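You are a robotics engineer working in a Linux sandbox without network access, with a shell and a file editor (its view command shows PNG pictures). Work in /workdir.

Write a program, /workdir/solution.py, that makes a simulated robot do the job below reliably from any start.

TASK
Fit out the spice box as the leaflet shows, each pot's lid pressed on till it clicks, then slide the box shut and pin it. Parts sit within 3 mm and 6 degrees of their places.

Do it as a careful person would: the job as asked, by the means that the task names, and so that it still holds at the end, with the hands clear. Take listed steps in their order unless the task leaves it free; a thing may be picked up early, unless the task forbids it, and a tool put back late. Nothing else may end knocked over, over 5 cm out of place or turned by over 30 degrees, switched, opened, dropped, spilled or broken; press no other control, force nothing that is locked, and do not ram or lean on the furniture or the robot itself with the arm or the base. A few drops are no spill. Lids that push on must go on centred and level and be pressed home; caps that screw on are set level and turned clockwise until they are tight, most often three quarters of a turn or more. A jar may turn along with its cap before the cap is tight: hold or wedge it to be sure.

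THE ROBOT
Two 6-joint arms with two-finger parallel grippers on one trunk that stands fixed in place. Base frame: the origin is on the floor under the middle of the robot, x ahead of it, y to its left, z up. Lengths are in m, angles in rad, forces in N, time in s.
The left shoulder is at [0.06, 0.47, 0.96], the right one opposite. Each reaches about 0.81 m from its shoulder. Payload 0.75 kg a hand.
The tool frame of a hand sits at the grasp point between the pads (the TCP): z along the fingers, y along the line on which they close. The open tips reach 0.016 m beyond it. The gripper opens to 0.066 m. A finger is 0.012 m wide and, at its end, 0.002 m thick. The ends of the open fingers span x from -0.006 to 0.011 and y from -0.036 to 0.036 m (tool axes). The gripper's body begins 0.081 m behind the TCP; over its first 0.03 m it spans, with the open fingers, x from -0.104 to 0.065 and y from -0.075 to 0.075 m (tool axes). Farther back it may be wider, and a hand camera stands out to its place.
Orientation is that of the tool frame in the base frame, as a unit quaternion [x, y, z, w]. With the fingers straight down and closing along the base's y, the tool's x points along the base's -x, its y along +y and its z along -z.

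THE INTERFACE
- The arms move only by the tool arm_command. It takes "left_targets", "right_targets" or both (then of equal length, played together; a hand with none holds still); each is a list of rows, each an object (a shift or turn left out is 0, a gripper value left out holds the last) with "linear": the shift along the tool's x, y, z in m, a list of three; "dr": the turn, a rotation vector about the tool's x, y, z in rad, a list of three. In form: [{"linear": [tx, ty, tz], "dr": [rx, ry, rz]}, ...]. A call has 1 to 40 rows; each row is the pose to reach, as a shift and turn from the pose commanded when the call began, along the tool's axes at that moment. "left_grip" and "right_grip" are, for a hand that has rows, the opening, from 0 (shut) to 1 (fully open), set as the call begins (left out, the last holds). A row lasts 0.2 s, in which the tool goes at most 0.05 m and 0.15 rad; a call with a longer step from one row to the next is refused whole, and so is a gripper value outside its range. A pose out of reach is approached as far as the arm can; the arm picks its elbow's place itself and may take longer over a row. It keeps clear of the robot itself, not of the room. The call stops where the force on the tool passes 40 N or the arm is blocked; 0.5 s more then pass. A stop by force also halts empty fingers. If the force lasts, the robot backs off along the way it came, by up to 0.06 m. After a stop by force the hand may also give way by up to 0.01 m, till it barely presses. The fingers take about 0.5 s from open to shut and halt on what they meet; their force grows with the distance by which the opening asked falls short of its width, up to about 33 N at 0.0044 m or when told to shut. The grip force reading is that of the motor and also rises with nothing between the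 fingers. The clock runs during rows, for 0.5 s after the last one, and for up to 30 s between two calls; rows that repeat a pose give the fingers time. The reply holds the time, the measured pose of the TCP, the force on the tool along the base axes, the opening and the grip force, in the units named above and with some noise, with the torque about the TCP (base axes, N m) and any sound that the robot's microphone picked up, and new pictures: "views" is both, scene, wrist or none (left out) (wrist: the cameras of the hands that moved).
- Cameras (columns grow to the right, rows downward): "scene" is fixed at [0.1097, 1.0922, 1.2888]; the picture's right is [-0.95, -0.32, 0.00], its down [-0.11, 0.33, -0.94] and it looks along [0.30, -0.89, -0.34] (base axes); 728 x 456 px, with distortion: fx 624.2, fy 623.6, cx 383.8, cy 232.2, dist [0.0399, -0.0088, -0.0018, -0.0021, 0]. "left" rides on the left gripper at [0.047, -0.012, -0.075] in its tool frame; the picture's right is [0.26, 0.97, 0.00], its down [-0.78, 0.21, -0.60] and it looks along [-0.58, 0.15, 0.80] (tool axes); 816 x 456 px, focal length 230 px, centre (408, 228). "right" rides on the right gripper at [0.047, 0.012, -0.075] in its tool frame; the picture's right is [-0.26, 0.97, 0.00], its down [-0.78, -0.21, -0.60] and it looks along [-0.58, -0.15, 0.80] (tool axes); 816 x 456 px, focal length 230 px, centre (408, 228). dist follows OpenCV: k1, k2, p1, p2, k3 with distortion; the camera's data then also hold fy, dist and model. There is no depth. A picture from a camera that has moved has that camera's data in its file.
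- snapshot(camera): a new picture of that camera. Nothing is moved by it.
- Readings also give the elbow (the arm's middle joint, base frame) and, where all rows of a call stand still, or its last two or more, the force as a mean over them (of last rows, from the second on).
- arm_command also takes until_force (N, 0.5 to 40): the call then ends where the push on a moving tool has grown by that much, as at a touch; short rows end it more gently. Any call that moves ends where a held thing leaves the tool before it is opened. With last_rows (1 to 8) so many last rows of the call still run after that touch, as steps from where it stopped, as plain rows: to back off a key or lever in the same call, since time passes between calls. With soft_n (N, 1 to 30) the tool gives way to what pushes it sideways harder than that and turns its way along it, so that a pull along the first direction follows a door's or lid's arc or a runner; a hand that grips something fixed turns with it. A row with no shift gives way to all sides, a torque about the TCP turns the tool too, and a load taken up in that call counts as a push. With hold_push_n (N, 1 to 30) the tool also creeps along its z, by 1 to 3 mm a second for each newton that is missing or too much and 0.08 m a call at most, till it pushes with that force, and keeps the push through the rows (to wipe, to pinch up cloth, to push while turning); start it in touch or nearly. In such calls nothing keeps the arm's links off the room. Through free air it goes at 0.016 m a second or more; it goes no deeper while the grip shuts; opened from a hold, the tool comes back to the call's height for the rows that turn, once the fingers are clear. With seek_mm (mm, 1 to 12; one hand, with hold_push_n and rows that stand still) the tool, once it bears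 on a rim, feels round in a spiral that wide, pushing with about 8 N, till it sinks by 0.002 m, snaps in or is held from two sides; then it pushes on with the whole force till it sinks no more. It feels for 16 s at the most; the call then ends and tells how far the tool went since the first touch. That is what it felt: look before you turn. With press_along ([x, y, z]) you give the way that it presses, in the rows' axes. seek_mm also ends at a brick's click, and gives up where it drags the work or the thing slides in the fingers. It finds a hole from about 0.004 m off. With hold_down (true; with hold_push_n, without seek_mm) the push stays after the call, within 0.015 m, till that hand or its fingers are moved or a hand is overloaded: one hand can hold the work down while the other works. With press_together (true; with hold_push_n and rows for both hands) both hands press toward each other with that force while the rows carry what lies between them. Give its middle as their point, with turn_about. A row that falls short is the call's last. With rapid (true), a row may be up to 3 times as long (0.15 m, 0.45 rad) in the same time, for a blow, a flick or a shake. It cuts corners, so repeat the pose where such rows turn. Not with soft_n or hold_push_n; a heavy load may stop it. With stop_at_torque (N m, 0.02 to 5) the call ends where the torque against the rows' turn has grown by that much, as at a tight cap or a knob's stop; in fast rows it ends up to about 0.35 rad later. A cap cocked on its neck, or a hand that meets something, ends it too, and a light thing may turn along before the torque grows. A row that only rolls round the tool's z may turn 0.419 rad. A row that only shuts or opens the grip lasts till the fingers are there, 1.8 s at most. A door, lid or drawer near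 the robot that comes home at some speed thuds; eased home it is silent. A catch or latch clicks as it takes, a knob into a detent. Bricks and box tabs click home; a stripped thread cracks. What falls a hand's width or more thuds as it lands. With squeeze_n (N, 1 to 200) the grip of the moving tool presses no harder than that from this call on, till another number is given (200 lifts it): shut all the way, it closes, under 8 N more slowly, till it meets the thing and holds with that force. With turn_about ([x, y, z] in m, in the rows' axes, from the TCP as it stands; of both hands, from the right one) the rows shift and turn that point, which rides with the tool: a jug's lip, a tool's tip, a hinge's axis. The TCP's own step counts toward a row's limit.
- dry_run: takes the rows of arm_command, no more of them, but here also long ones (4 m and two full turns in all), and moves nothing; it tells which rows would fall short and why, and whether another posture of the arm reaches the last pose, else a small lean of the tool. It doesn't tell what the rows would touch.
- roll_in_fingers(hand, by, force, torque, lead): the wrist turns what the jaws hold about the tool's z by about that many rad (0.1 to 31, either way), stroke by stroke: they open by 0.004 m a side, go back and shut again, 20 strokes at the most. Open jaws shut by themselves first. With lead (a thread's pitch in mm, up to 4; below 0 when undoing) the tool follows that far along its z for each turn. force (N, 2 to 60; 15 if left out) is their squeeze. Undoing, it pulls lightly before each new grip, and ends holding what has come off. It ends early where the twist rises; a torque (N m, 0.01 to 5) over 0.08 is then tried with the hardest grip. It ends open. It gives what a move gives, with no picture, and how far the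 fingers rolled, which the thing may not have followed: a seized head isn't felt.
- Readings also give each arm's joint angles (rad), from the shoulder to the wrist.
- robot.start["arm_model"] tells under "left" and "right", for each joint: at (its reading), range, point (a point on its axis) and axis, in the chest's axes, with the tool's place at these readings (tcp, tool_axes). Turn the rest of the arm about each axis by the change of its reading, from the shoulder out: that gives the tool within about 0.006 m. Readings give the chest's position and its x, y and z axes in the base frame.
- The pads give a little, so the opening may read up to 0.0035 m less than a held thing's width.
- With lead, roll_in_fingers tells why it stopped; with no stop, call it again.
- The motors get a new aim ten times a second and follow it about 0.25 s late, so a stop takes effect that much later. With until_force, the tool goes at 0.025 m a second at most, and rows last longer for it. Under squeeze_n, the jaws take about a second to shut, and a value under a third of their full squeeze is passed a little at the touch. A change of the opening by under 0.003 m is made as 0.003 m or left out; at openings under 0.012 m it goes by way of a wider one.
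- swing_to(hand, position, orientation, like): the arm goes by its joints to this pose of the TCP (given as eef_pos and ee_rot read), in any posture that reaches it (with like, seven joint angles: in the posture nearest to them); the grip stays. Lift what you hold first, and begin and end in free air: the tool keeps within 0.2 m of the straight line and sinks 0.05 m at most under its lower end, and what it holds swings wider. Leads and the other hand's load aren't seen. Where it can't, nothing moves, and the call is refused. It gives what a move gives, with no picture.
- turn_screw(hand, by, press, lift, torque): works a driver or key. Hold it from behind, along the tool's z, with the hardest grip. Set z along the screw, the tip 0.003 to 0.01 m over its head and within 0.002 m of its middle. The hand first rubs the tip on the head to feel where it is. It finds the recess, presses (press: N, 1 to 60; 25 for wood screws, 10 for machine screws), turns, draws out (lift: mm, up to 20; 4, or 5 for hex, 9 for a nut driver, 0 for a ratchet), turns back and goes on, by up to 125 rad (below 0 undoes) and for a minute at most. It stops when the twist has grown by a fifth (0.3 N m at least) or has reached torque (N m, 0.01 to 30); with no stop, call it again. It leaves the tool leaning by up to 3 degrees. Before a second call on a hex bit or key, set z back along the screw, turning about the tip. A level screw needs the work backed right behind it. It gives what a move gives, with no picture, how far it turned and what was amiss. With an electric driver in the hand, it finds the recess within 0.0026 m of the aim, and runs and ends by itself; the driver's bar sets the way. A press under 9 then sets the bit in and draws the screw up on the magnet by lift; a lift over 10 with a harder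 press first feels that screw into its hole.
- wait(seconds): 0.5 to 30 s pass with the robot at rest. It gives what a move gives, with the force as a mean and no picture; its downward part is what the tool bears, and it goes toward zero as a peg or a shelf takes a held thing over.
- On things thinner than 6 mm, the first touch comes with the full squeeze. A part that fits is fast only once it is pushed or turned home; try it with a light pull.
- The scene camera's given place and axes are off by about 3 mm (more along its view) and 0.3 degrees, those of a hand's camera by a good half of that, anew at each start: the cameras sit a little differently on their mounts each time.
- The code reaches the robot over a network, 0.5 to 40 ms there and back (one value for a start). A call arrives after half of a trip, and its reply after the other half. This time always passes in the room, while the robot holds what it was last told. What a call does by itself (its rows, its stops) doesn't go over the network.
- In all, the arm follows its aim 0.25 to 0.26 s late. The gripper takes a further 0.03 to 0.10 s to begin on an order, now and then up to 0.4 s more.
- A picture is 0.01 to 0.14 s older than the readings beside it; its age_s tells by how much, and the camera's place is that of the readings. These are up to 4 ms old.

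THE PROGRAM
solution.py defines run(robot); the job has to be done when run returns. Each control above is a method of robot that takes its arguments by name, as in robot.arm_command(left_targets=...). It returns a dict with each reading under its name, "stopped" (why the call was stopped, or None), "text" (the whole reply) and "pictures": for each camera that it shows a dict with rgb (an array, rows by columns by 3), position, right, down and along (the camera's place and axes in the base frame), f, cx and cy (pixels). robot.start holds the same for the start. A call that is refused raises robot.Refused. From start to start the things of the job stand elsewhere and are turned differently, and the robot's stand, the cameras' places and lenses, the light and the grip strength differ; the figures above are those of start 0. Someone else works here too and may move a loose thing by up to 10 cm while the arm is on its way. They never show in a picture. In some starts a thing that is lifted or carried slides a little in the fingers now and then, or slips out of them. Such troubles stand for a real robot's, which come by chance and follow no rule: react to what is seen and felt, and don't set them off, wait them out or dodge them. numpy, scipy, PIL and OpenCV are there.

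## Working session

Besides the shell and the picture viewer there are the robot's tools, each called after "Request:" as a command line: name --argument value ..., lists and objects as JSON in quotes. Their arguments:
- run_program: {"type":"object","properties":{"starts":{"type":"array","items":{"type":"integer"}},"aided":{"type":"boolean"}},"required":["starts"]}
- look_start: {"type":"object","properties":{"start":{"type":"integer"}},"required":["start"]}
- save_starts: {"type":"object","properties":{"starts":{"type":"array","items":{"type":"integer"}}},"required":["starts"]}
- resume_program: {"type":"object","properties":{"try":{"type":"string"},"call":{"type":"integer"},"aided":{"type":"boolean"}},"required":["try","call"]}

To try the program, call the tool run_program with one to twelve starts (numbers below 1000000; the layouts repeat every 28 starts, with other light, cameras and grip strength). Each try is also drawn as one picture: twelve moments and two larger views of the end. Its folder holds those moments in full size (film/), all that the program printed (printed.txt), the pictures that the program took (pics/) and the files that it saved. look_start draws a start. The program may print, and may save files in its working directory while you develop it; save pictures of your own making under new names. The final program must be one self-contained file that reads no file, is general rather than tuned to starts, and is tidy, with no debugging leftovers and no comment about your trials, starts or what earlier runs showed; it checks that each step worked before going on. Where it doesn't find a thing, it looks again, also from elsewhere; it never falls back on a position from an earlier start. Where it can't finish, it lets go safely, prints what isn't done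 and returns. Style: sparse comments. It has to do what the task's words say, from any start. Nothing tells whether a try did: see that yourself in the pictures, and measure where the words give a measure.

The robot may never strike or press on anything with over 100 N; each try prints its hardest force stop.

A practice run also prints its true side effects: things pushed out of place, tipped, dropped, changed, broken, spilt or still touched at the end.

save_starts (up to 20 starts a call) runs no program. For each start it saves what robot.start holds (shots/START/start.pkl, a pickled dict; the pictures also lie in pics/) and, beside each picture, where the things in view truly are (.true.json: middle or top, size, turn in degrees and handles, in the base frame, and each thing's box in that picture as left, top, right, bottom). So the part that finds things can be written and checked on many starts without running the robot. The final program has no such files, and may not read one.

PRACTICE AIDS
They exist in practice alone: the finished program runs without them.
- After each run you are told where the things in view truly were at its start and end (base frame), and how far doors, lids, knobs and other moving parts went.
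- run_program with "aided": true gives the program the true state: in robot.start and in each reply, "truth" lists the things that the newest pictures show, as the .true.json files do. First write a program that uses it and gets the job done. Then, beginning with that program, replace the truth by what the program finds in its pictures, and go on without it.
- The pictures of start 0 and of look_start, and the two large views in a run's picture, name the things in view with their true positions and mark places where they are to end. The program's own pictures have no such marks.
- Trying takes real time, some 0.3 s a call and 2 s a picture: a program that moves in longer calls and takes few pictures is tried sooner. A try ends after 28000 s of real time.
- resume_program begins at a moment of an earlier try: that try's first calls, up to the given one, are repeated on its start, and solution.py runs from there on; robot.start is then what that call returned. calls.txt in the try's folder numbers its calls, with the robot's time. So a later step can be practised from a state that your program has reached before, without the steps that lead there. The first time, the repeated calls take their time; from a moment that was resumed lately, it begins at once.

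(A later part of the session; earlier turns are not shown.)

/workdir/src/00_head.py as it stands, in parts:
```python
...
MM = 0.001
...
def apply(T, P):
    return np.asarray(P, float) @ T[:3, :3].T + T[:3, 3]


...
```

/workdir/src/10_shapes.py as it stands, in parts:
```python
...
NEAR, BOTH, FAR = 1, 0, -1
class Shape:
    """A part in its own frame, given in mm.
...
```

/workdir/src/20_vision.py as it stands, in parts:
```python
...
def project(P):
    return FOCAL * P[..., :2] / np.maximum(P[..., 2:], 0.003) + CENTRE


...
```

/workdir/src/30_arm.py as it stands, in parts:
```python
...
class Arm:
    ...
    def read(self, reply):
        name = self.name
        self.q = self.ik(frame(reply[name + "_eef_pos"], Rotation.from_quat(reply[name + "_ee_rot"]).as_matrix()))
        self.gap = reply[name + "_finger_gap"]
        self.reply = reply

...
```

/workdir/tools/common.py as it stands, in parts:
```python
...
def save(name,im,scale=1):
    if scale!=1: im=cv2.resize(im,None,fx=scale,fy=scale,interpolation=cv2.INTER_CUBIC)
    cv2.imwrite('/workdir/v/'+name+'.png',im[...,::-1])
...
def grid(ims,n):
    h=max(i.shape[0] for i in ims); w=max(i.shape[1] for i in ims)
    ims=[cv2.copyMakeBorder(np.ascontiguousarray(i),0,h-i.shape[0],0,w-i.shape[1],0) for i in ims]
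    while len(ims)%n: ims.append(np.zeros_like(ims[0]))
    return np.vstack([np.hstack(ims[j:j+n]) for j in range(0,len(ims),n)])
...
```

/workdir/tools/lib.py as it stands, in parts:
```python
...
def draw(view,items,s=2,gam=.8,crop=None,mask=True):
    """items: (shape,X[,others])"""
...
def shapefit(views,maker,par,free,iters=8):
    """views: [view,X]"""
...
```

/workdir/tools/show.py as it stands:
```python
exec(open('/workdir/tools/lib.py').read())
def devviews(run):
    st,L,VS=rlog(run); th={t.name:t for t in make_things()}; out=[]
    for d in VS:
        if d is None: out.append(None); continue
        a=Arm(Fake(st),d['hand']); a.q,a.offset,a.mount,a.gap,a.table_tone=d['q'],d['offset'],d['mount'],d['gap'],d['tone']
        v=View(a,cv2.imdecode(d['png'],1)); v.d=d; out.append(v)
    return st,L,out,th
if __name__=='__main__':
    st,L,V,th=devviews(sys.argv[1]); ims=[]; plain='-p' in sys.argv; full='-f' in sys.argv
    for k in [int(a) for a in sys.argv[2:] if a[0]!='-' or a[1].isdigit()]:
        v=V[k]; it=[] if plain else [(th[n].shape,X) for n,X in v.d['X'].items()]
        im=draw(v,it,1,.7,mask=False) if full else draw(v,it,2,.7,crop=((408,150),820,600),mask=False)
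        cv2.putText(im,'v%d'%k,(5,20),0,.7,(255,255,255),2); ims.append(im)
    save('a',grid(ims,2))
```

View /workdir/v/a.png

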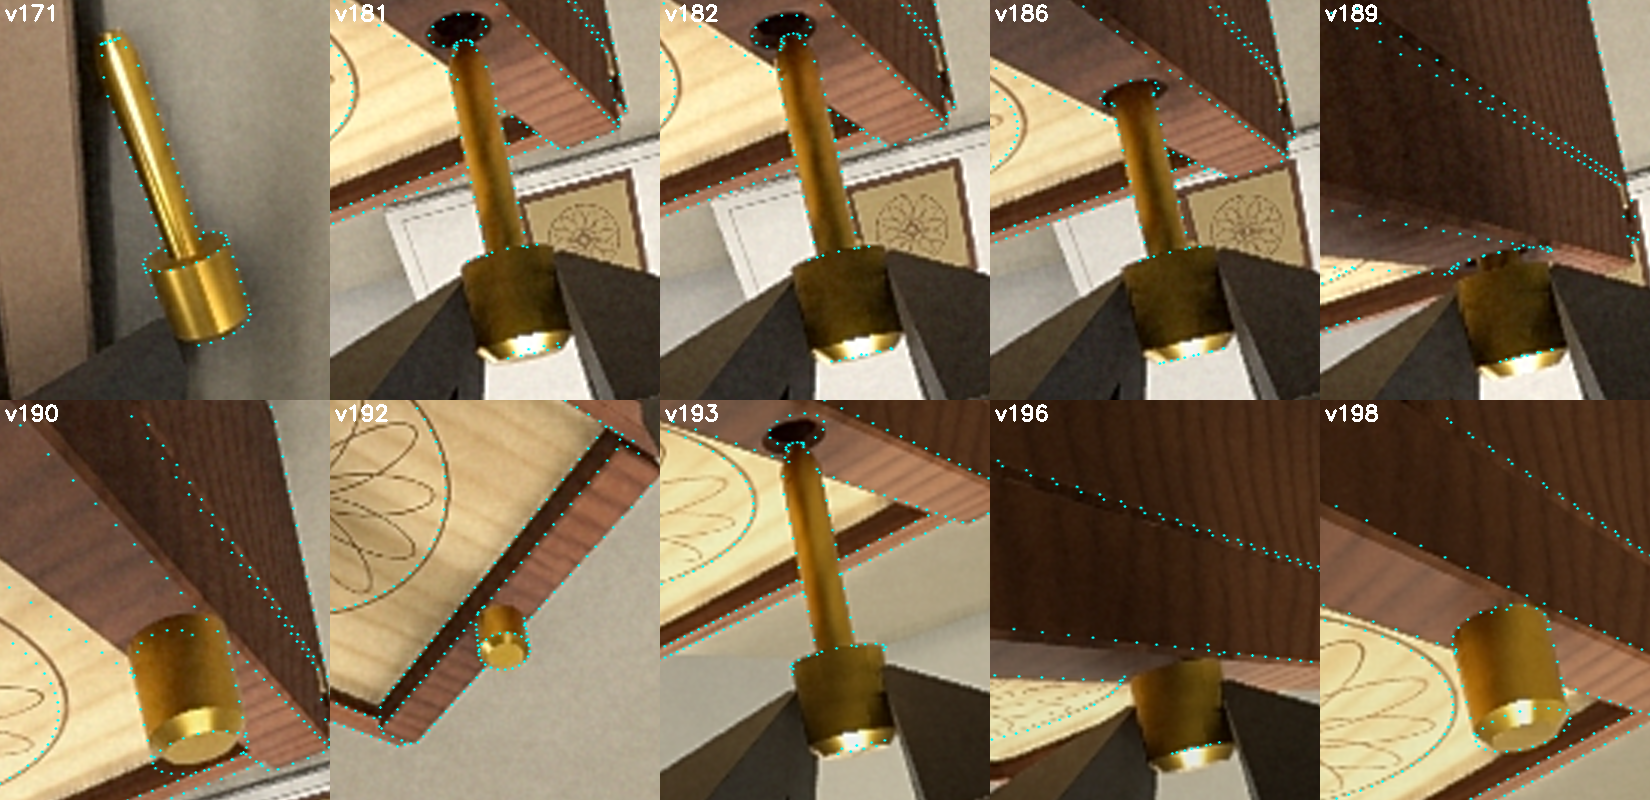

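```bash
cd /workdir && export OMP_NUM_THREADS=1 && cat > /tmp/z.py <<'E'
exec(open('/workdir/tools/show.py').read().split("if __name__")[0])
def maker(head,neck,shaft,taper,tip,top,crown):
    return Shape(rings=[(head,top,BOTH),(head,neck,BOTH),(tip,0,BOTH),(crown,45,BOTH)],drums=[(tip,0,shaft,taper),(shaft,taper,shaft,neck),(head,neck,head,top)],step=1.3)
views=[]
for run,ks in(('017_start96',(170,171,173,174,175,176,177,178,179,180,181,184)),('017_start84',(184,185,186,187,188,189,190,191,192,193))):
  st,L,V,th=devviews(run)
  for k in ks: views.append([V[k],V[k].d['X']['pin']])
p=shapefit(views,maker,dict(head=7,neck=30,shaft=2.9,taper=5,tip=1.3,top=43.3,crown=5.2),['neck','shaft','taper','tip','top','crown'],14)
sh=maker(**p); ims=[]
for v,X in [views[k] for k in (1,6,7,10,17,18)]:
    ims.append(draw(v,[(sh,X)],5,.9,crop=(project(apply(X,np.array((0,0,23))*MM)),300,640),mask=False))
save('a',grid(ims,6))
E
python3 /tmp/z.py; sed -n '/pin it/,$p' runs/017_start84/notes.txt | grep "feel\|take" | cut -c1-120
```

```text
{'head': 7.0, 'neck': 30.77, 'shaft': 2.95, 'taper': 2.75, 'tip': 1.75, 'top': 44.97, 'crown': 4.37} [0.75 0.75 0.73 0.76 0.73 0.74 0.79 0.91 0.73 0.73 0.72 0.78 0.77 0.73 0.77 0.81 0.72 0.78 0.87 0.84 0.83 0.82]
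[701 v184] take pin True [ 0.  -0.1  0.1 -1.   0.   0. ]
[704 v185] take pin True [ 0.  -0.1  0.2 -1.2  0.   0. ]
[712 v186] feel pin q 0.61 0.63 seen 0.58 gap 12.3 [-0.6 -0.3 -0.3 -3.   0.4 -3.6]
[715 v187] feel pin q 0.59 0.59 seen 0.60 gap 12.3 [-0.1 -0.3 -0.5 -0.4  5.3 -0.9]
[721 v188] take pin True [ 0.   0.5  0.   9.6 -0.  -0. ]
[724 v189] take pin True [ 0.   0.7  0.3  6.4 -0.  -0. ]
[728 v190] feel pin q 0.75 0.76 seen 0.71 gap 12.5 [ -0.3   0.    1.  -11.3  29.3  16.7]
[731 v191] feel pin q 0.76 0.77 seen 0.71 gap 12.5 [-0.1  0.1  0.7 -9.6 23.  14.2]
[735 v192] feel pin q 0.80 0.80 seen 0.71 gap 12.5 [-0.1  0.1  0.6 -9.2 25.5 13.6]
[737 v193] feel pin q 0.75 0.73 seen 0.71 gap 12.5 [ -0.1   0.2   0.3 -10.1  35.6  14.7]
[742 v194] feel pin q 0.78 0.79 seen 0.54 gap 12.5 [ 0.   0.1  0.2 -6.2  0.7  9.2]
[745 v195] feel pin q 0.70 0.74 seen 0.42 gap 12.5 [ 0.   0.1  0.8 -3.1 -5.8  4.5]
[747 v196] feel pin q 0.63 0.95 seen 0.10 gap 12.5 [  0.7  -0.    1.8  -0.5 106.6   0.6]
[752 v197] feel pin q 0.46 0.81 seen 0.23 gap 12.3 [ -5.6  -0.2   4.3  -0.1 -27.9   0.2]
```

View /workdir/v/a.png

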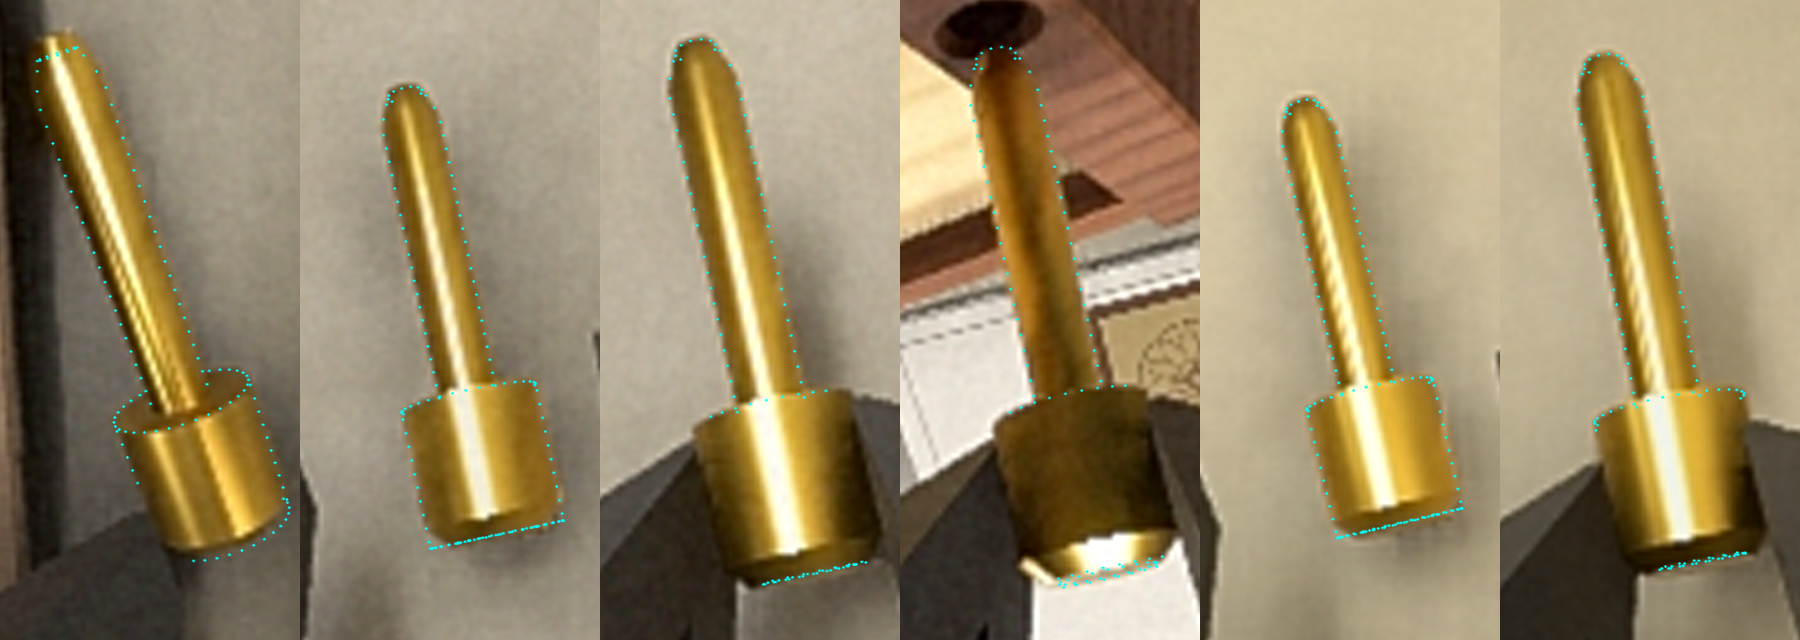

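```bash
cd /workdir && ls -la . src tools runs | head -100 && wc -l src/*.py
```

```text
.:
total 152
drwxr-xr-x 10 agent agent  4096 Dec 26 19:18 .
drwxr-xr-x 22 root  root   4096 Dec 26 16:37 ..
-rw-r--r--  1 agent agent   655 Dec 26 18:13 exp.py
-rw-r--r--  1 agent agent  1182 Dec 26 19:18 exp_div.py
drwxr-xr-x  2 agent agent  4096 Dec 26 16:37 pics
drwxr-xr-x 36 agent agent  4096 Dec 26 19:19 runs
drwxr-xr-x 30 agent agent  4096 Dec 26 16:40 shots
-rw-r--r--  1 agent agent 91076 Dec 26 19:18 solution.py
drwxr-xr-x  2 agent agent  4096 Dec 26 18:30 src
drwxr-xr-x  2 agent agent  4096 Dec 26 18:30 src_old
drwxr-xr-x  3 agent agent  4096 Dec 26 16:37 start0
-rw-r--r--  1 agent agent   390 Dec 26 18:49 t.py
drwxr-xr-x  2 agent agent  4096 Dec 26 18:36 tools
drwxr-xr-x  2 agent agent  4096 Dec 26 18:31 v
-rw-r--r--  1 agent agent   445 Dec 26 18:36 whole.py

runs:
total 144
drwxr-xr-x 36 agent agent 4096 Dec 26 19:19 .
drwxr-xr-x 10 agent agent 4096 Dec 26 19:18 ..
drwxr-xr-x  3 agent agent 4096 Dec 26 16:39 002_start1
drwxr-xr-x  4 agent agent 4096 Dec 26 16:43 004_start2
drwxr-xr-x  4 agent agent 4096 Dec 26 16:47 005_start13
drwxr-xr-x  4 agent agent 4096 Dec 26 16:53 006_start0
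drwxr-xr-x  4 agent agent 4096 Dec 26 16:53 006_start4
drwxr-xr-x  4 agent agent 4096 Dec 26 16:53 006_start8
drwxr-xr-x  4 agent agent 4096 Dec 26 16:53 006_start9
drwxr-xr-x  4 agent agent 4096 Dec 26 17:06 007_start14
drwxr-xr-x  4 agent agent 4096 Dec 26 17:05 007_start19
drwxr-xr-x  4 agent agent 4096 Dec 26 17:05 007_start20
drwxr-xr-x  4 agent agent 4096 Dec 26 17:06 007_start3
drwxr-xr-x  4 agent agent 4096 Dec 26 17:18 008_start29
drwxr-xr-x  4 agent agent 4096 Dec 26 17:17 008_start30
drwxr-xr-x  4 agent agent 4096 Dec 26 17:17 008_start33
drwxr-xr-x  4 agent agent 4096 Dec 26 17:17 008_start34
drwxr-xr-x  4 agent agent 4096 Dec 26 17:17 008_start35
drwxr-xr-x  4 agent agent 4096 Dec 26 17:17 008_start38
drwxr-xr-x  4 agent agent 4096 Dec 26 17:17 008_start39
drwxr-xr-x  4 agent agent 4096 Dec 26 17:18 008_start40
drwxr-xr-x  4 agent agent 4096 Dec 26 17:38 009_start30
drwxr-xr-x  4 agent agent 4096 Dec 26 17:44 010_start30
drwxr-xr-x  4 agent agent 4096 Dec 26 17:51 011_start30
drwxr-xr-x  4 agent agent 4096 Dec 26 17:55 012_start30
drwxr-xr-x  4 agent agent 4096 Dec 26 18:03 013_start30
drwxr-xr-x  4 agent agent 4096 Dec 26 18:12 014_start30
drwxr-xr-x  4 agent agent 4096 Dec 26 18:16 015_start30
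drwxr-xr-x  4 agent agent 4096 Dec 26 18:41 016_start56
drwxr-xr-x  4 agent agent 4096 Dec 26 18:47 016_start65
drwxr-xr-x  4 agent agent 4096 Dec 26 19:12 017_start84
drwxr-xr-x  4 agent agent 4096 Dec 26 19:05 017_start85
drwxr-xr-x  4 agent agent 4096 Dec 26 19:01 017_start93
drwxr-xr-x  4 agent agent 4096 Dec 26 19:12 017_start96
drwxr-xr-x  4 agent agent 4096 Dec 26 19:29 018_start84
drwxr-xr-x  4 agent agent 4096 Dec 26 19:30 018_start85

src:
total 108
drwxr-xr-x  2 agent agent  4096 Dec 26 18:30 .
drwxr-xr-x 10 agent agent  4096 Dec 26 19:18 ..
-rw-r--r--  1 agent agent  1389 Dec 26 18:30 00_head.py
-rw-r--r--  1 agent agent 10502 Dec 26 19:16 10_shapes.py
-rw-r--r--  1 agent agent  9602 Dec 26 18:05 20_vision.py
-rw-r--r--  1 agent agent 11240 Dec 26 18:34 30_arm.py
-rw-r--r--  1 agent agent 19598 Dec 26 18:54 40_world.py
-rw-r--r--  1 agent agent 13399 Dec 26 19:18 50_hands.py
-rw-r--r--  1 agent agent  7501 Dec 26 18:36 55_room.py
-rw-r--r--  1 agent agent 14340 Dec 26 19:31 60_job.py

tools:
total 68
drwxr-xr-x  2 agent agent 4096 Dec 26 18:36 .
drwxr-xr-x 10 agent agent 4096 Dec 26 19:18 ..
-rw-r--r--  1 agent agent  490 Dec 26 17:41 build.py
-rw-r--r--  1 agent agent 2231 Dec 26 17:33 common.py
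-rw-r--r--  1 agent agent 3039 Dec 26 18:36 dev.py
-rw-r--r--  1 agent agent 3443 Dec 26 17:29 ev_survey.py
-rw-r--r--  1 agent agent 2340 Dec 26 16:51 explib.py
-rw-r--r--  1 agent agent 3988 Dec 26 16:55 fingers.py
-rw-r--r--  1 agent agent 9735 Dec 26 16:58 fit0.py
-rw-r--r--  1 agent agent 3707 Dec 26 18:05 lib.py
-rw-r--r--  1 agent agent  290 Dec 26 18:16 off.py
-rw-r--r--  1 agent agent  887 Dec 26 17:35 show.py
-rw-r--r--  1 agent agent 4821 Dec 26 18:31 sim.py
-rw-r--r--  1 agent agent  384 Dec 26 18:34 sub.py
   72 src/00_head.py
  179 src/10_shapes.py
  181 src/20_vision.py
  230 src/30_arm.py
  363 src/40_world.py
  268 src/50_hands.py
  120 src/55_room.py
  313 src/60_job.py
 1726 total
```

```bash
cd /workdir && cat src/00_head.py src/10_shapes.py
```

```text
"""Fit out the spice box: dividers, pots, pot lids, sliding lid and pin."""
from collections import namedtuple
from functools import lru_cache

import cv2
import numpy as np
from scipy.ndimage import gaussian_filter1d
from scipy.spatial.transform import Rotation

MM = 0.001
DEG = np.pi / 180
UP = np.array([0.0, 0.0, 1.0])
RNG = np.random.default_rng(0)


# ---------------------------------------------------------------- geometry

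def unit(v):
    v = np.asarray(v, float)
    return v / np.maximum(np.linalg.norm(v, axis=-1, keepdims=True), 1e-12)


def wrap(a):
    return (a + np.pi) % (2 * np.pi) - np.pi


def rot(v):
    return cv2.Rodrigues(np.array(v, float))[0]


def rotvec(R):
    return Rotation.from_matrix(R[:3, :3]).as_rotvec()


def frame(p=(0, 0, 0), R=None):
    T = np.eye(4)
    T[:3, 3] = p
    if R is not None:
        T[:3, :3] = R
    return T


def upright(x, y, z, yaw=0.0):
    return frame((x, y, z), rot((0, 0, yaw)))


def inv(T):
    return frame(-T[:3, :3].T @ T[:3, 3], T[:3, :3].T)


def apply(T, P):
    return np.asarray(P, float) @ T[:3, :3].T + T[:3, 3]


def nudge(d):
    return frame(d[:3], rot(d[3:]))


def twist(T):
    return np.r_[T[:3, 3], rotvec(T)]


def yaw_of(T):
    return np.arctan2(T[1, 0], T[0, 0])


def shifted(T, d):
    return frame(T[:3, 3] + d, T[:3, :3])


def heading(a):
    return np.array([np.cos(a), np.sin(a), 0.0])
# ---------------------------------------------------------------- shapes

NEAR, BOTH, FAR = 1, 0, -1


class Shape:
    """A part in its own frame, given in mm.

    lines are edges (a, b); rings are circular edges (radius, z, the side that shows, x); faint ones need not show.
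    drums are solids about z (radius, z, radius, z); blocks are solids (low corner, high corner).
    skin maps a colour to points that have it.
    """

    def __init__(self, lines=(), rings=(), faint=(), drums=(), blocks=(), skin=None, step=3.5):
        self.drums = np.array(drums, float).reshape(-1, 4) * MM
        self.blocks = np.array(blocks, float).reshape(-1, 2, 3) * MM
        self.skin = {colour: np.array(points, float) * MM for colour, points in (skin or {}).items()}
        self.step = step * MM
        parts = [self.along(np.array(a) * MM, np.array(b) * MM) for a, b in lines]
        for k, (radius, z, side, *x) in enumerate([*rings, *faint]):
            a = np.linspace(0, 2 * np.pi, max(12, int(2 * np.pi * radius / step)), endpoint=False)
            out = np.c_[np.cos(a), np.sin(a), 0 * a]
            parts.append(((radius * out + (sum(x), 0, z)) * MM, np.cross(UP, out), side * out, np.full(len(a), k < len(rings))))
        self.points, self.tangents, self.facing, self.sure = (np.concatenate(column) for column in zip(*parts))
        self.low, self.high = self.points.min(0), self.points.max(0)
        self.middle = (self.low + self.high) / 2
        self.radius = np.hypot(*self.points[:, :2].T).max()

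    def along(self, a, b):
        n = max(1, int(np.linalg.norm(b - a) / self.step))
        return a + np.outer((np.arange(n) + 0.5) / n, b - a), np.tile(unit(b - a), (n, 1)), np.zeros((n, 3)), np.ones(n, bool)

    def edges(self, eye):
        """The edge points that face `eye`, the outline of the drums included; their tangents; which are sure to show."""
        parts = [(self.points, self.tangents, self.facing, self.sure)]
        far, towards = np.hypot(*eye[:2]), np.arctan2(eye[1], eye[0])
        for r0, z0, r1, z1 in self.drums:
            r = r0 + (r1 - r0) * (eye[2] - z0) / (z1 - z0)
            if abs(r) < 0.9 * far:
                for side in (-1, 1):
                    out = heading(towards + side * np.arccos(r / far))
                    parts.append(self.along(r0 * out + z0 * UP, r1 * out + z1 * UP))
        P, T, facing, sure = (np.concatenate(column) for column in zip(*parts))
        keep = ((facing * (eye - P)).sum(1) >= 0) & ~self.hides(P, eye)
        return P[keep], T[keep], sure[keep]

    def hides(self, P, eye, shrink=0.4 * MM):
        """Which points the solids hide from `eye`."""
        d = eye - P
        d[np.abs(d) < 1e-9] = 1e-9
        hidden = np.zeros(len(P), bool)
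        for low, high in self.blocks:
            a, b = (low + shrink - P) / d, (high - shrink - P) / d
            hidden |= np.maximum(np.minimum(a, b).max(1), 0) < np.minimum(np.maximum(a, b).min(1), 1)
        for r0, z0, r1, z1 in self.drums:
            square = (d[:, :2] ** 2).sum(1)
            mid = -(P[:, :2] * d[:, :2]).sum(1) / square
            half = np.sqrt(np.maximum(mid ** 2 - ((P[:, :2] ** 2).sum(1) - (min(r0, r1) - shrink) ** 2) / square, 0))
            a, b = (z0 + shrink - P[:, 2]) / d[:, 2], (z1 - shrink - P[:, 2]) / d[:, 2]
            hidden |= np.maximum(np.maximum(np.minimum(a, b), mid - half), 0) < np.minimum(np.maximum(a, b), mid + half)
        return hidden

    def distance(self, P, sideways=1.0):
        """How near the points come to the solids, up to 3 cm; distance sideways is scaled by `sideways`."""
        P = P[(np.abs(P - self.middle) < self.high - self.middle + 0.03).all(1)]
        gaps = [(np.abs(P - (low + high) / 2) - (high - low) / 2) * (sideways, sideways, 1) for low, high in self.blocks]
        gaps += [np.c_[(np.hypot(P[:, 0], P[:, 1]) - max(r0, r1)) * sideways, np.abs(P[:, 2] - (z0 + z1) / 2) - (z1 - z0) / 2]
                 for r0, z0, r1, z1 in self.drums]
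        return min((np.linalg.norm(np.maximum(g, 0), axis=1) + np.minimum(g.max(1), 0)).min(initial=0.03) for g in gaps)


def mirrored(lines, *axes):
    lines = np.array(lines, float)
    for axis in axes:
        lines = np.vstack([lines, lines * np.where(np.arange(3) == axis, -1, 1)])
    return list(lines)


def outline(*corners):
    return list(zip(corners[:-1], corners[1:]))


def spots(xs, ys, z):
    return [(x, y, z) for x in xs for y in ys]


def circlet(radius, z, n=8):
    return [radius * heading(2 * np.pi * k / n) + z * UP for k in range(n)]


def box_shape():
    a, b, top, sill, floor = 73.6, 71.0, 68.7, 55.8, 6.3
    lines = mirrored(outline((-64.5, 62, top), (a, 62, top), (a, b, top), (-a, b, top), (-a, b, 0), (a, b, 0), (a, b, top))
                     + [((-64.5, 62, floor), (59.4, 62, floor)), ((-a, 0, top), (-a, b, top)),
                        ((-64.5, 0, top), (-64.5, 62, top)), ((a, 0, sill), (a, 62, sill)),
                        ((59.4, 0, sill), (59.4, 62, sill))]
                     + [((x, 0, z), (x, y, z)) for x, y, z in ((a, b, 0), (-a, b, 0), (-64.5, 62, floor), (59.4, 62, floor))], 1)
    blocks = [((-a, -b, 0), (a, b, floor)), ((-a, -b, 0), (a, -62, top)), ((-a, 62, 0), (a, b, top)),
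              ((-a, -b, 0), (-64.5, b, top)), ((59.4, -b, 0), (a, b, sill))]
    skin = spots((-69,), (-60, -20, 20, 60), top) + spots((-30, 0, 30, 60), (-66.5, 66.5), top) + spots((66,), (-40, 40), sill)
    return Shape(lines, [(4.0, sill, BOTH, 66.5)], blocks=blocks, skin={"walnut": skin})


def cover_shape():
    a, b, plate, top = 71.0, 65.5, 5.0, 17.5
    lines = mirrored([((-65, b, 3.6), (a, b, 3.6)), ((-65, b, 0), (a, b, 0)), ((a, 0, 0), (a, b, 0)),
                      ((-a, 0, 3), (-a, 59, 3)), ((a, 61.3, plate), (a, 61.3, top))]
                     + outline((a, 0, top), (a, 61.3, top), (57, 61.3, top), (57, 0, top))
                     + outline((57, 61.3, top), (57, 61.3, plate), (57, 0, plate)) + [((57, 61.3, plate), (a, 61.3, plate))], 1)
    blocks = [((-68, -b, 0), (a, b, 3.6)), ((-66, -64, 0), (a, 64, plate)), ((57, -61.3, 0), (a, 61.3, top))]
    return Shape(lines, [(43.1, plate, BOTH, -5.2), (4.0, top, BOTH, 64)], blocks=blocks,
                 skin={"walnut": spots((64,), (-50, -32, -15, 15, 32, 50), top),
                       "maple": spots((-58, 40), (-52, 52), plate) + spots((-5,), (-54, 54), plate)})


def divider_edges(slot_up):
    profile = [(0, 19), (2.2, 19), (2.2, 35), (3.8, 38), (59.5, 38), (61.5, 35.8), (61.5, 2.2), (59.5, 0), (0, 0)]
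    profile = [(x, 2, z if slot_up else 38 - z) for x, z in profile]
    return mirrored(outline(*profile) + [((x, 0, z), (x, y, z)) for x, y, z in profile[2:-1]], 0, 1)


def divider_shape(slot_up):
    blocks = [((-59.5, -2, 0), (-3.8, 2, 38)), ((3.8, -2, 0), (59.5, 2, 38)), ((-61.5, -2, 2.2), (-2.2, 2, 35.8)),
              ((2.2, -2, 2.2), (61.5, 2, 35.8)), ((-9, -2, 0 if slot_up else 19), (9, 2, 19 if slot_up else 38))]
    return Shape(divider_edges(slot_up), blocks=blocks, skin={"maple": spots((-45, -30, -15, 15, 30, 45), (0,), 38)}, step=1.9)


def rack_shape(loaded):
    lines = [line for z in (0, 17) for line in outline((-35, -110, z), (35, -110, z), (35, 80, z), (-35, 80, z), (-35, -110, z))]
    lines += [((x, y, 0), (x, y, 17)) for x in (-35, 35) for y in (-110, 80)]
    blocks = [((-35, -110, 0), (35, 80, 17))]
    for x in (-20, 20) if loaded else ():
        lines += [line[:, [1, 0, 2]] + (x, 0, 6) for line in divider_edges(x < 0) if np.linalg.norm(line[1] - line[0]) > 10]
        blocks.append(((x - 2, -61.5, 6), (x + 2, 61.5, 44)))
    return Shape(lines, blocks=blocks,
                 skin={"oak": spots((-18, 18), (-100, -82), 17) + spots((-10, 10), (74,), 17) + spots((-31,), (-40, 0, 40), 17)})


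def pot_shape(colour):
    return Shape(rings=[(24.2, 32, BOTH), (20.8, 31.8, NEAR), (20.8, 31, FAR), (25, 2, BOTH)], faint=[(25, 21, NEAR), (25, 22.3, NEAR)],
                 drums=[(25, 0, 25, 31)], skin={colour: circlet(25, 10, 16), "rim": circlet(22.8, 32)}, step=2.5)


def lid_shape(colour):
    return Shape(rings=[(25, 6, BOTH), (25, 9.5, FAR)], faint=[(23.5, 11, NEAR), (7, 11, NEAR), (7, 20.5, BOTH), (5.5, 22, BOTH)],
                 drums=[(25, 6, 25, 9.5), (7, 11, 7, 20.5)], skin={colour: circlet(19, 11) + circlet(12, 11, 4) + [(0, 0, 22)]}, step=2.5)


def pin_shape(head=7, neck=30, shaft=2.9, taper=5, tip=1.3, top=43.3, crown=5.2):
    return Shape(rings=[(head, top, BOTH), (head, neck, BOTH), (tip, 0, BOTH)],
                 drums=[(tip, 0, shaft, taper), (shaft, taper, shaft, neck), (head, neck, head, top)],
                 skin={"brass": circlet(4.5, 33) + circlet(4.5, 40) + circlet(1.5, 12, 4) + circlet(1.5, 22, 4)}, step=2.0)


# The finger at +y, measured from its pad, and the places of the hand cameras, in the tool frame.
FINGER_EDGES = np.array([[(-2.1, 0.15, 15.03), (-26.51, 6.83, -53.3)], [(7.68, 2.23, 16.3), (18.65, 24.85, -37.11)],
                         [(-16.44, 7.12, -55.75), (17, 7.57, -55.83)], [(10.62, 5.79, -44.04), (19.48, 7.26, -53.47)],
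                         [(-0.98, -0.02, 15.64), (7.99, 0.15, 16.01)], [(2.01, 2.04, -3.69), (10.25, 6.06, -44.08)],
                         [(1.04, 2.16, -3.05), (-17.99, 7.32, -56.34)]])
FINGER_CORNERS = np.array([(-2, 0, 16), (8, 0, 16), (8, 2.3, 16), (-2, 2.3, 16), (18.7, 25, -37), (-27, 7, -54),
                           (19, 5, -40), (25, 27, -47), (27, 7, -52), (29, 29, -57), (20, 30, -68), (-25, 30, -68), (-25, 7, -68)])
MOUNTS = {"left": nudge(np.array([0.047, -0.0126, -0.076, -0.5440, -0.4184, 1.2638])),
          "right": nudge(np.array([0.047, 0.0126, -0.076, -0.4478, -0.5823, 1.7594]))}


def fingers(points, gap):
    """Points of one finger (mm), placed on both fingers at this opening."""
    return [(points + (0, gap / MM / 2, 0)) * (1, side, 1) for side in (-1, 1)]


@lru_cache(64)
def hand_points(gap):
    """Points on the fingers and on the hand's body, in the tool frame."""
    finger = np.array([(x, y, 16 - up) for up in np.arange(0, 85, 4.0) ** 1.5 / 9.2
                       for x in np.linspace(max(-2 - 0.36 * up, -27), min(8 + 0.21 * up + 0.4 * max(up - 53, 0), 29), 4)
                       for y in (0.097 * up, min(2.3 + 0.425 * up, 30))])
    body = spots(np.linspace(-104, 65, 12), np.linspace(-75, 75, 11), -77)
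    body += [p for z in (-110, -150, -200) for p in spots((-112, 70), np.linspace(-80, 80, 6), z) + spots((-60, -20, 20), (-80, 80), z)]
    return np.vstack([*fingers(finger, gap), body]) * MM
```

```bash
cd /workdir && cat src/20_vision.py
```

```text
# ---------------------------------------------------------------- pictures

FOCAL = 229.7
CENTRE = np.array([407.5, 227.5])
TABLE = 0.74

# Colours against the table's: mean and spread of log(red / green), log(blue / green) and log(brightness).
COLOURS = {"red": ((0.92, -0.03, 0.0), (0.22, 0.1, 0.45)), "yellow": ((0.14, -1.0, 0.1), (0.1, 0.25, 0.35)),
           "green": ((-0.65, -0.4, -0.35), (0.2, 0.13, 0.45)), "blue": ((-0.28, 0.56, -0.25), (0.18, 0.16, 0.5)),
           "walnut": ((0.39, -0.22, -0.2), (0.06, 0.08, 0.4)), "maple": ((0.01, -0.13, 0.24), (0.07, 0.12, 0.18)),
           "oak": ((0.16, -0.13, -0.24), (0.04, 0.05, 0.25)), "rim": ((0.03, -0.13, 0.15), (0.07, 0.09, 0.25)),
           "brass": ((0.14, -0.75, -0.1), (0.09, 0.23, 0.4))}


def project(P):
    return FOCAL * P[..., :2] / np.maximum(P[..., 2:], 0.003) + CENTRE


def lookup(image, u):
    x, y = np.clip(np.rint(u), 0, [image.shape[1] - 1, image.shape[0] - 1]).astype(int).reshape(-1, 2).T
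    return image[y, x].reshape(u.shape[:-1] + image.shape[2:])


def image_motion(R, C, T):
    """For camera points C on edges along T: the edges' normals, and how far a shift moves the points along them."""
    normal = unit(np.c_[T[:, 2] * C[:, 1] - T[:, 1] * C[:, 2], T[:, 0] * C[:, 2] - T[:, 2] * C[:, 0]])
    z = np.maximum(C[:, 2:], 0.003)
    return normal, np.c_[normal, -(normal * C[:, :2]).sum(1, keepdims=True) / z] * FOCAL / z @ R


class Match:
    """A shape's pose in the camera frame, with the information behind it and how well its edges were met."""

    def __init__(self, X, info=None, pull=None, quality=0.0, seen=0.0):
        self.X, self.info, self.pull, self.quality, self.seen = X, info, pull, quality, seen


class View:
    """One picture of a hand camera."""

    def __init__(self, arm, rgb):
        self.arm, self.q, self.rgb = arm, arm.q, rgb
        self.image = np.sqrt(rgb.astype(np.float32) * 255)
        self.free = np.zeros(rgb.shape[:2], np.uint8)
        self.free[4:-4, 4:-4] = 1
        for corners in fingers(FINGER_CORNERS, arm.gap):
            hull = cv2.convexHull(np.rint(project(apply(inv(arm.mount), corners * MM))).astype(np.int32))
            cv2.fillConvexPoly(self.free, hull, 0)
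            cv2.polylines(self.free, [hull], True, 0, 7)
        self.cache = {}

    @property
    def camera(self):
        return self.arm.fk(self.q + self.arm.offset) @ self.arm.mount

    def shows(self, C):
        return (C[..., 2] > 0.01) & (lookup(self.free, project(C)) > 0)

    def colour(self, name):
        """How much each pixel looks like this colour, from 0 to 1."""
        if "tone" not in self.cache:
            rgb = cv2.GaussianBlur(self.rgb.astype(np.float32), (0, 0), 0.8) + 5
            tone = np.log(np.dstack([rgb[..., 0] / rgb[..., 1], rgb[..., 2] / rgb[..., 1], rgb.max(2)]))
            C = apply(inv(self.camera), spots(np.arange(0.34, 0.7, 0.006), np.arange(-0.52, 0.46, 0.01), TABLE))
            table = lookup(tone, project(C[self.shows(C)])).reshape(-1, 3)
            table = table[(np.abs(table[:, :2] - (0.06, -0.22)) < (0.2, 0.26)).all(1)]
            if len(table) > 150:
                self.arm.table_tone = np.median(table, 0)
            self.cache["tone"] = tone - self.arm.table_tone.astype(np.float32)
        if name not in self.cache:
            mean, spread = np.float32(COLOURS[name])
            self.cache[name] = 1 / (1 + ((((self.cache["tone"] - mean) / spread) ** 2).sum(2) / 7) ** 3)
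        return self.cache[name]

    def contrast(self):
        """For eight directions, how near each pixel is to an edge across that direction."""
        if "contrast" not in self.cache:
            gx, gy = (cv2.Sobel(cv2.GaussianBlur(self.image, (0, 0), 0.7), -1, k, 1 - k) / 8 for k in (1, 0))
            xx, xy, yy = (gx * gx).sum(2), (gx * gy).sum(2), (gy * gy).sum(2)
            maps = []
            for c, s, _ in map(heading, np.arange(8) * np.pi / 8):
                across = np.float32(c * c) * xx + np.float32(2 * c * s) * xy + np.float32(s * s) * yy
                strong = (across / (xx + yy + 30)) ** 3
                maps.append(cv2.GaussianBlur(cv2.dilate(strong, np.ones((3, 3))), (0, 0), 1.2))
            self.cache["contrast"] = np.dstack(maps)
        return self.cache["contrast"]

    def visible(self, X, P, solids, shrink=0.4 * MM):
        """Which points P of the frame X are in plain view; solids are (shape, pose in the camera frame)."""
        C = apply(X, P)
        ok = self.shows(C)
        for shape, Y in solids:
            if ok.any():
                back = inv(Y)
                ok[ok] = ~shape.hides(apply(back, C[ok]), back[:3, 3], shrink)
        return ok

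    def likeness(self, shape, X, others=()):
        """How well the picture has the shape's colours at this pose: the worst colour counts."""
        scores = []
        for colour, P in shape.skin.items():
            ok = self.visible(X, P, [*others, (shape, X)][:len(others) + (colour != "brass")])
            if ok.sum() < 2 and not scores:
                return 0.0
            if ok.sum() >= 2:
                scores.append(lookup(self.colour(colour), project(apply(X, P[ok]))).mean())
        return min(scores)

    def peaks(self, u, normal, reach):
        """The four strongest edges within `reach` pixels along each normal: their offsets and weights."""
        s = np.arange(-reach - 3, reach + 3.01, 0.5)
        profile = 0
        for k in range(-2, 3):
            at = np.float32((u + k * normal[:, ::-1] * (-1, 1))[:, None] + s[:, None] * normal[:, None])
            profile = profile + cv2.remap(self.image, at[..., 0], at[..., 1], cv2.INTER_LINEAR, None, cv2.BORDER_REPLICATE)
        g = np.linalg.norm(gaussian_filter1d(profile, 1.2, axis=1, order=1), axis=2) * 0.4
        tops = np.where((g[:, 1:-1] > g[:, :-2]) & (g[:, 1:-1] >= g[:, 2:]) & (np.abs(s[1:-1]) <= reach), g[:, 1:-1], 0)
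        k, row = np.argsort(-tops, 1)[:, :4], np.arange(len(u))[:, None]
        a, b, c, strength = g[row, k], g[row, k + 1], g[row, k + 2], tops[row, k]
        offsets = s[k + 1] + np.clip(0.25 * (a - c) / np.minimum(a - 2 * b + c, -1e-9), -0.5, 0.5)
        return offsets, strength ** 2 / (strength ** 2 + 16) * np.sqrt(strength / (strength.max(1, keepdims=True) + 1e-6))

    def fit(self, shape, guess, prior, others=()):
        """Fit a shape to the picture's edges; `prior` is the covariance of the guess, in the shape's frame."""
        X, stiff, reach = guess, np.linalg.inv(prior + 1e-9 * np.eye(6)), None
        for _ in range(6):
            P, T, sure = shape.edges(inv(X)[:3, 3])
            ok = self.visible(X, P, others)
            if (ok & sure).sum() < 8:
                return Match(guess)
            P, T, C = P[ok], T[ok] @ X[:3, :3].T, apply(X, P[ok])
            normal, J = image_motion(X[:3, :3], C, T)
            J = np.c_[J, np.cross(P, J)]
            spacing = np.linalg.norm(project(C + shape.step * T) - project(C), axis=1)
            share = np.minimum(spacing / 5, 1)
            last = reach == 3
            reach = int(np.clip(reach / 3 if reach else 2.7 * np.sqrt(np.percentile((J @ prior * J).sum(1), 85)) + 2, 3, 30))
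            offsets, weights = self.peaks(project(C), normal, reach)
            d, w, met = consensus(J, offsets, weights, share, stiff, twist(inv(guess) @ X), reach)
            X = X @ nudge(d)
            if last:
                break
        A = J.T * w * share / 0.5 ** 2
        return Match(X, A @ J, A @ (met - J @ d), np.average(w, weights=spacing * sure[ok]), ok[sure].mean())


def consensus(J, offsets, weights, share, stiff, gone, reach):
    """The pose step that most edge points agree on, with each point's weight and offset."""
    width = max(0.7, reach / 10)
    steps = np.zeros((1, 6))
    if reach > 3:
        chance = (weights ** 3 * share[:, None]).ravel() + 1e-9
        pick = RNG.choice(len(chance), (900, 7), p=chance / chance.sum())
        A = J[pick // 4] * (np.arange(7) < RNG.integers(3, 8, (900, 1)))[..., None]
        b = (A * offsets.ravel()[pick][..., None]).sum(1) - stiff @ gone
        steps = np.vstack([steps, np.linalg.solve(A.transpose(0, 2, 1) @ A + stiff, b[..., None])[..., 0]])
    for k in range(7):
        some = slice(None, None, 1 + len(J) // 120 if k == 0 else 1)
        votes = weights[some] * np.exp(-0.5 * (((steps @ J[some].T)[..., None] - offsets[some]) / width) ** 2)
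        score = (votes.max(2) * share[some]).sum(1) * some.step - 0.5 * ((steps + gone) @ stiff * (steps + gone)).sum(1)
        best = np.argsort(-score)[:12]
        w, met = votes[best].max(2), offsets[some][np.arange(votes.shape[1]), votes[best].argmax(2)]
        if k < 6:
            A = J[some].T * (w * share[some] * some.step / width ** 2)[:, None]
            steps = np.linalg.solve(A @ J[some] + stiff, A @ met[..., None] - (stiff @ gone)[:, None])[..., 0]
    return steps[best[0]], w[0], met[0]


def calibrate_camera(arm, shots):
    """Find the camera's place on the hand from the fingers' edges in pictures (rgb, opening)."""
    prior = np.diag(np.array([1.5 * MM] * 3 + [0.0018] * 3) ** 2)
    nominal = inv(MOUNTS[arm.name])
    info, pull = np.linalg.inv(prior), np.zeros(6)
    ends = FINGER_EDGES + 0.07 * (FINGER_EDGES[:, ::-1] - FINGER_EDGES)
    for rgb, gap in shots:
        view = View(arm, rgb)
        view.free[4:-4, 4:-4] = 1
        match = view.fit(Shape(np.vstack(fingers(ends, gap)), step=2), nominal, prior)
        info += match.info
        pull += match.info @ twist(inv(nominal) @ match.X) + match.pull
    arm.mount = inv(nominal @ nudge(np.linalg.solve(info, pull)))
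```

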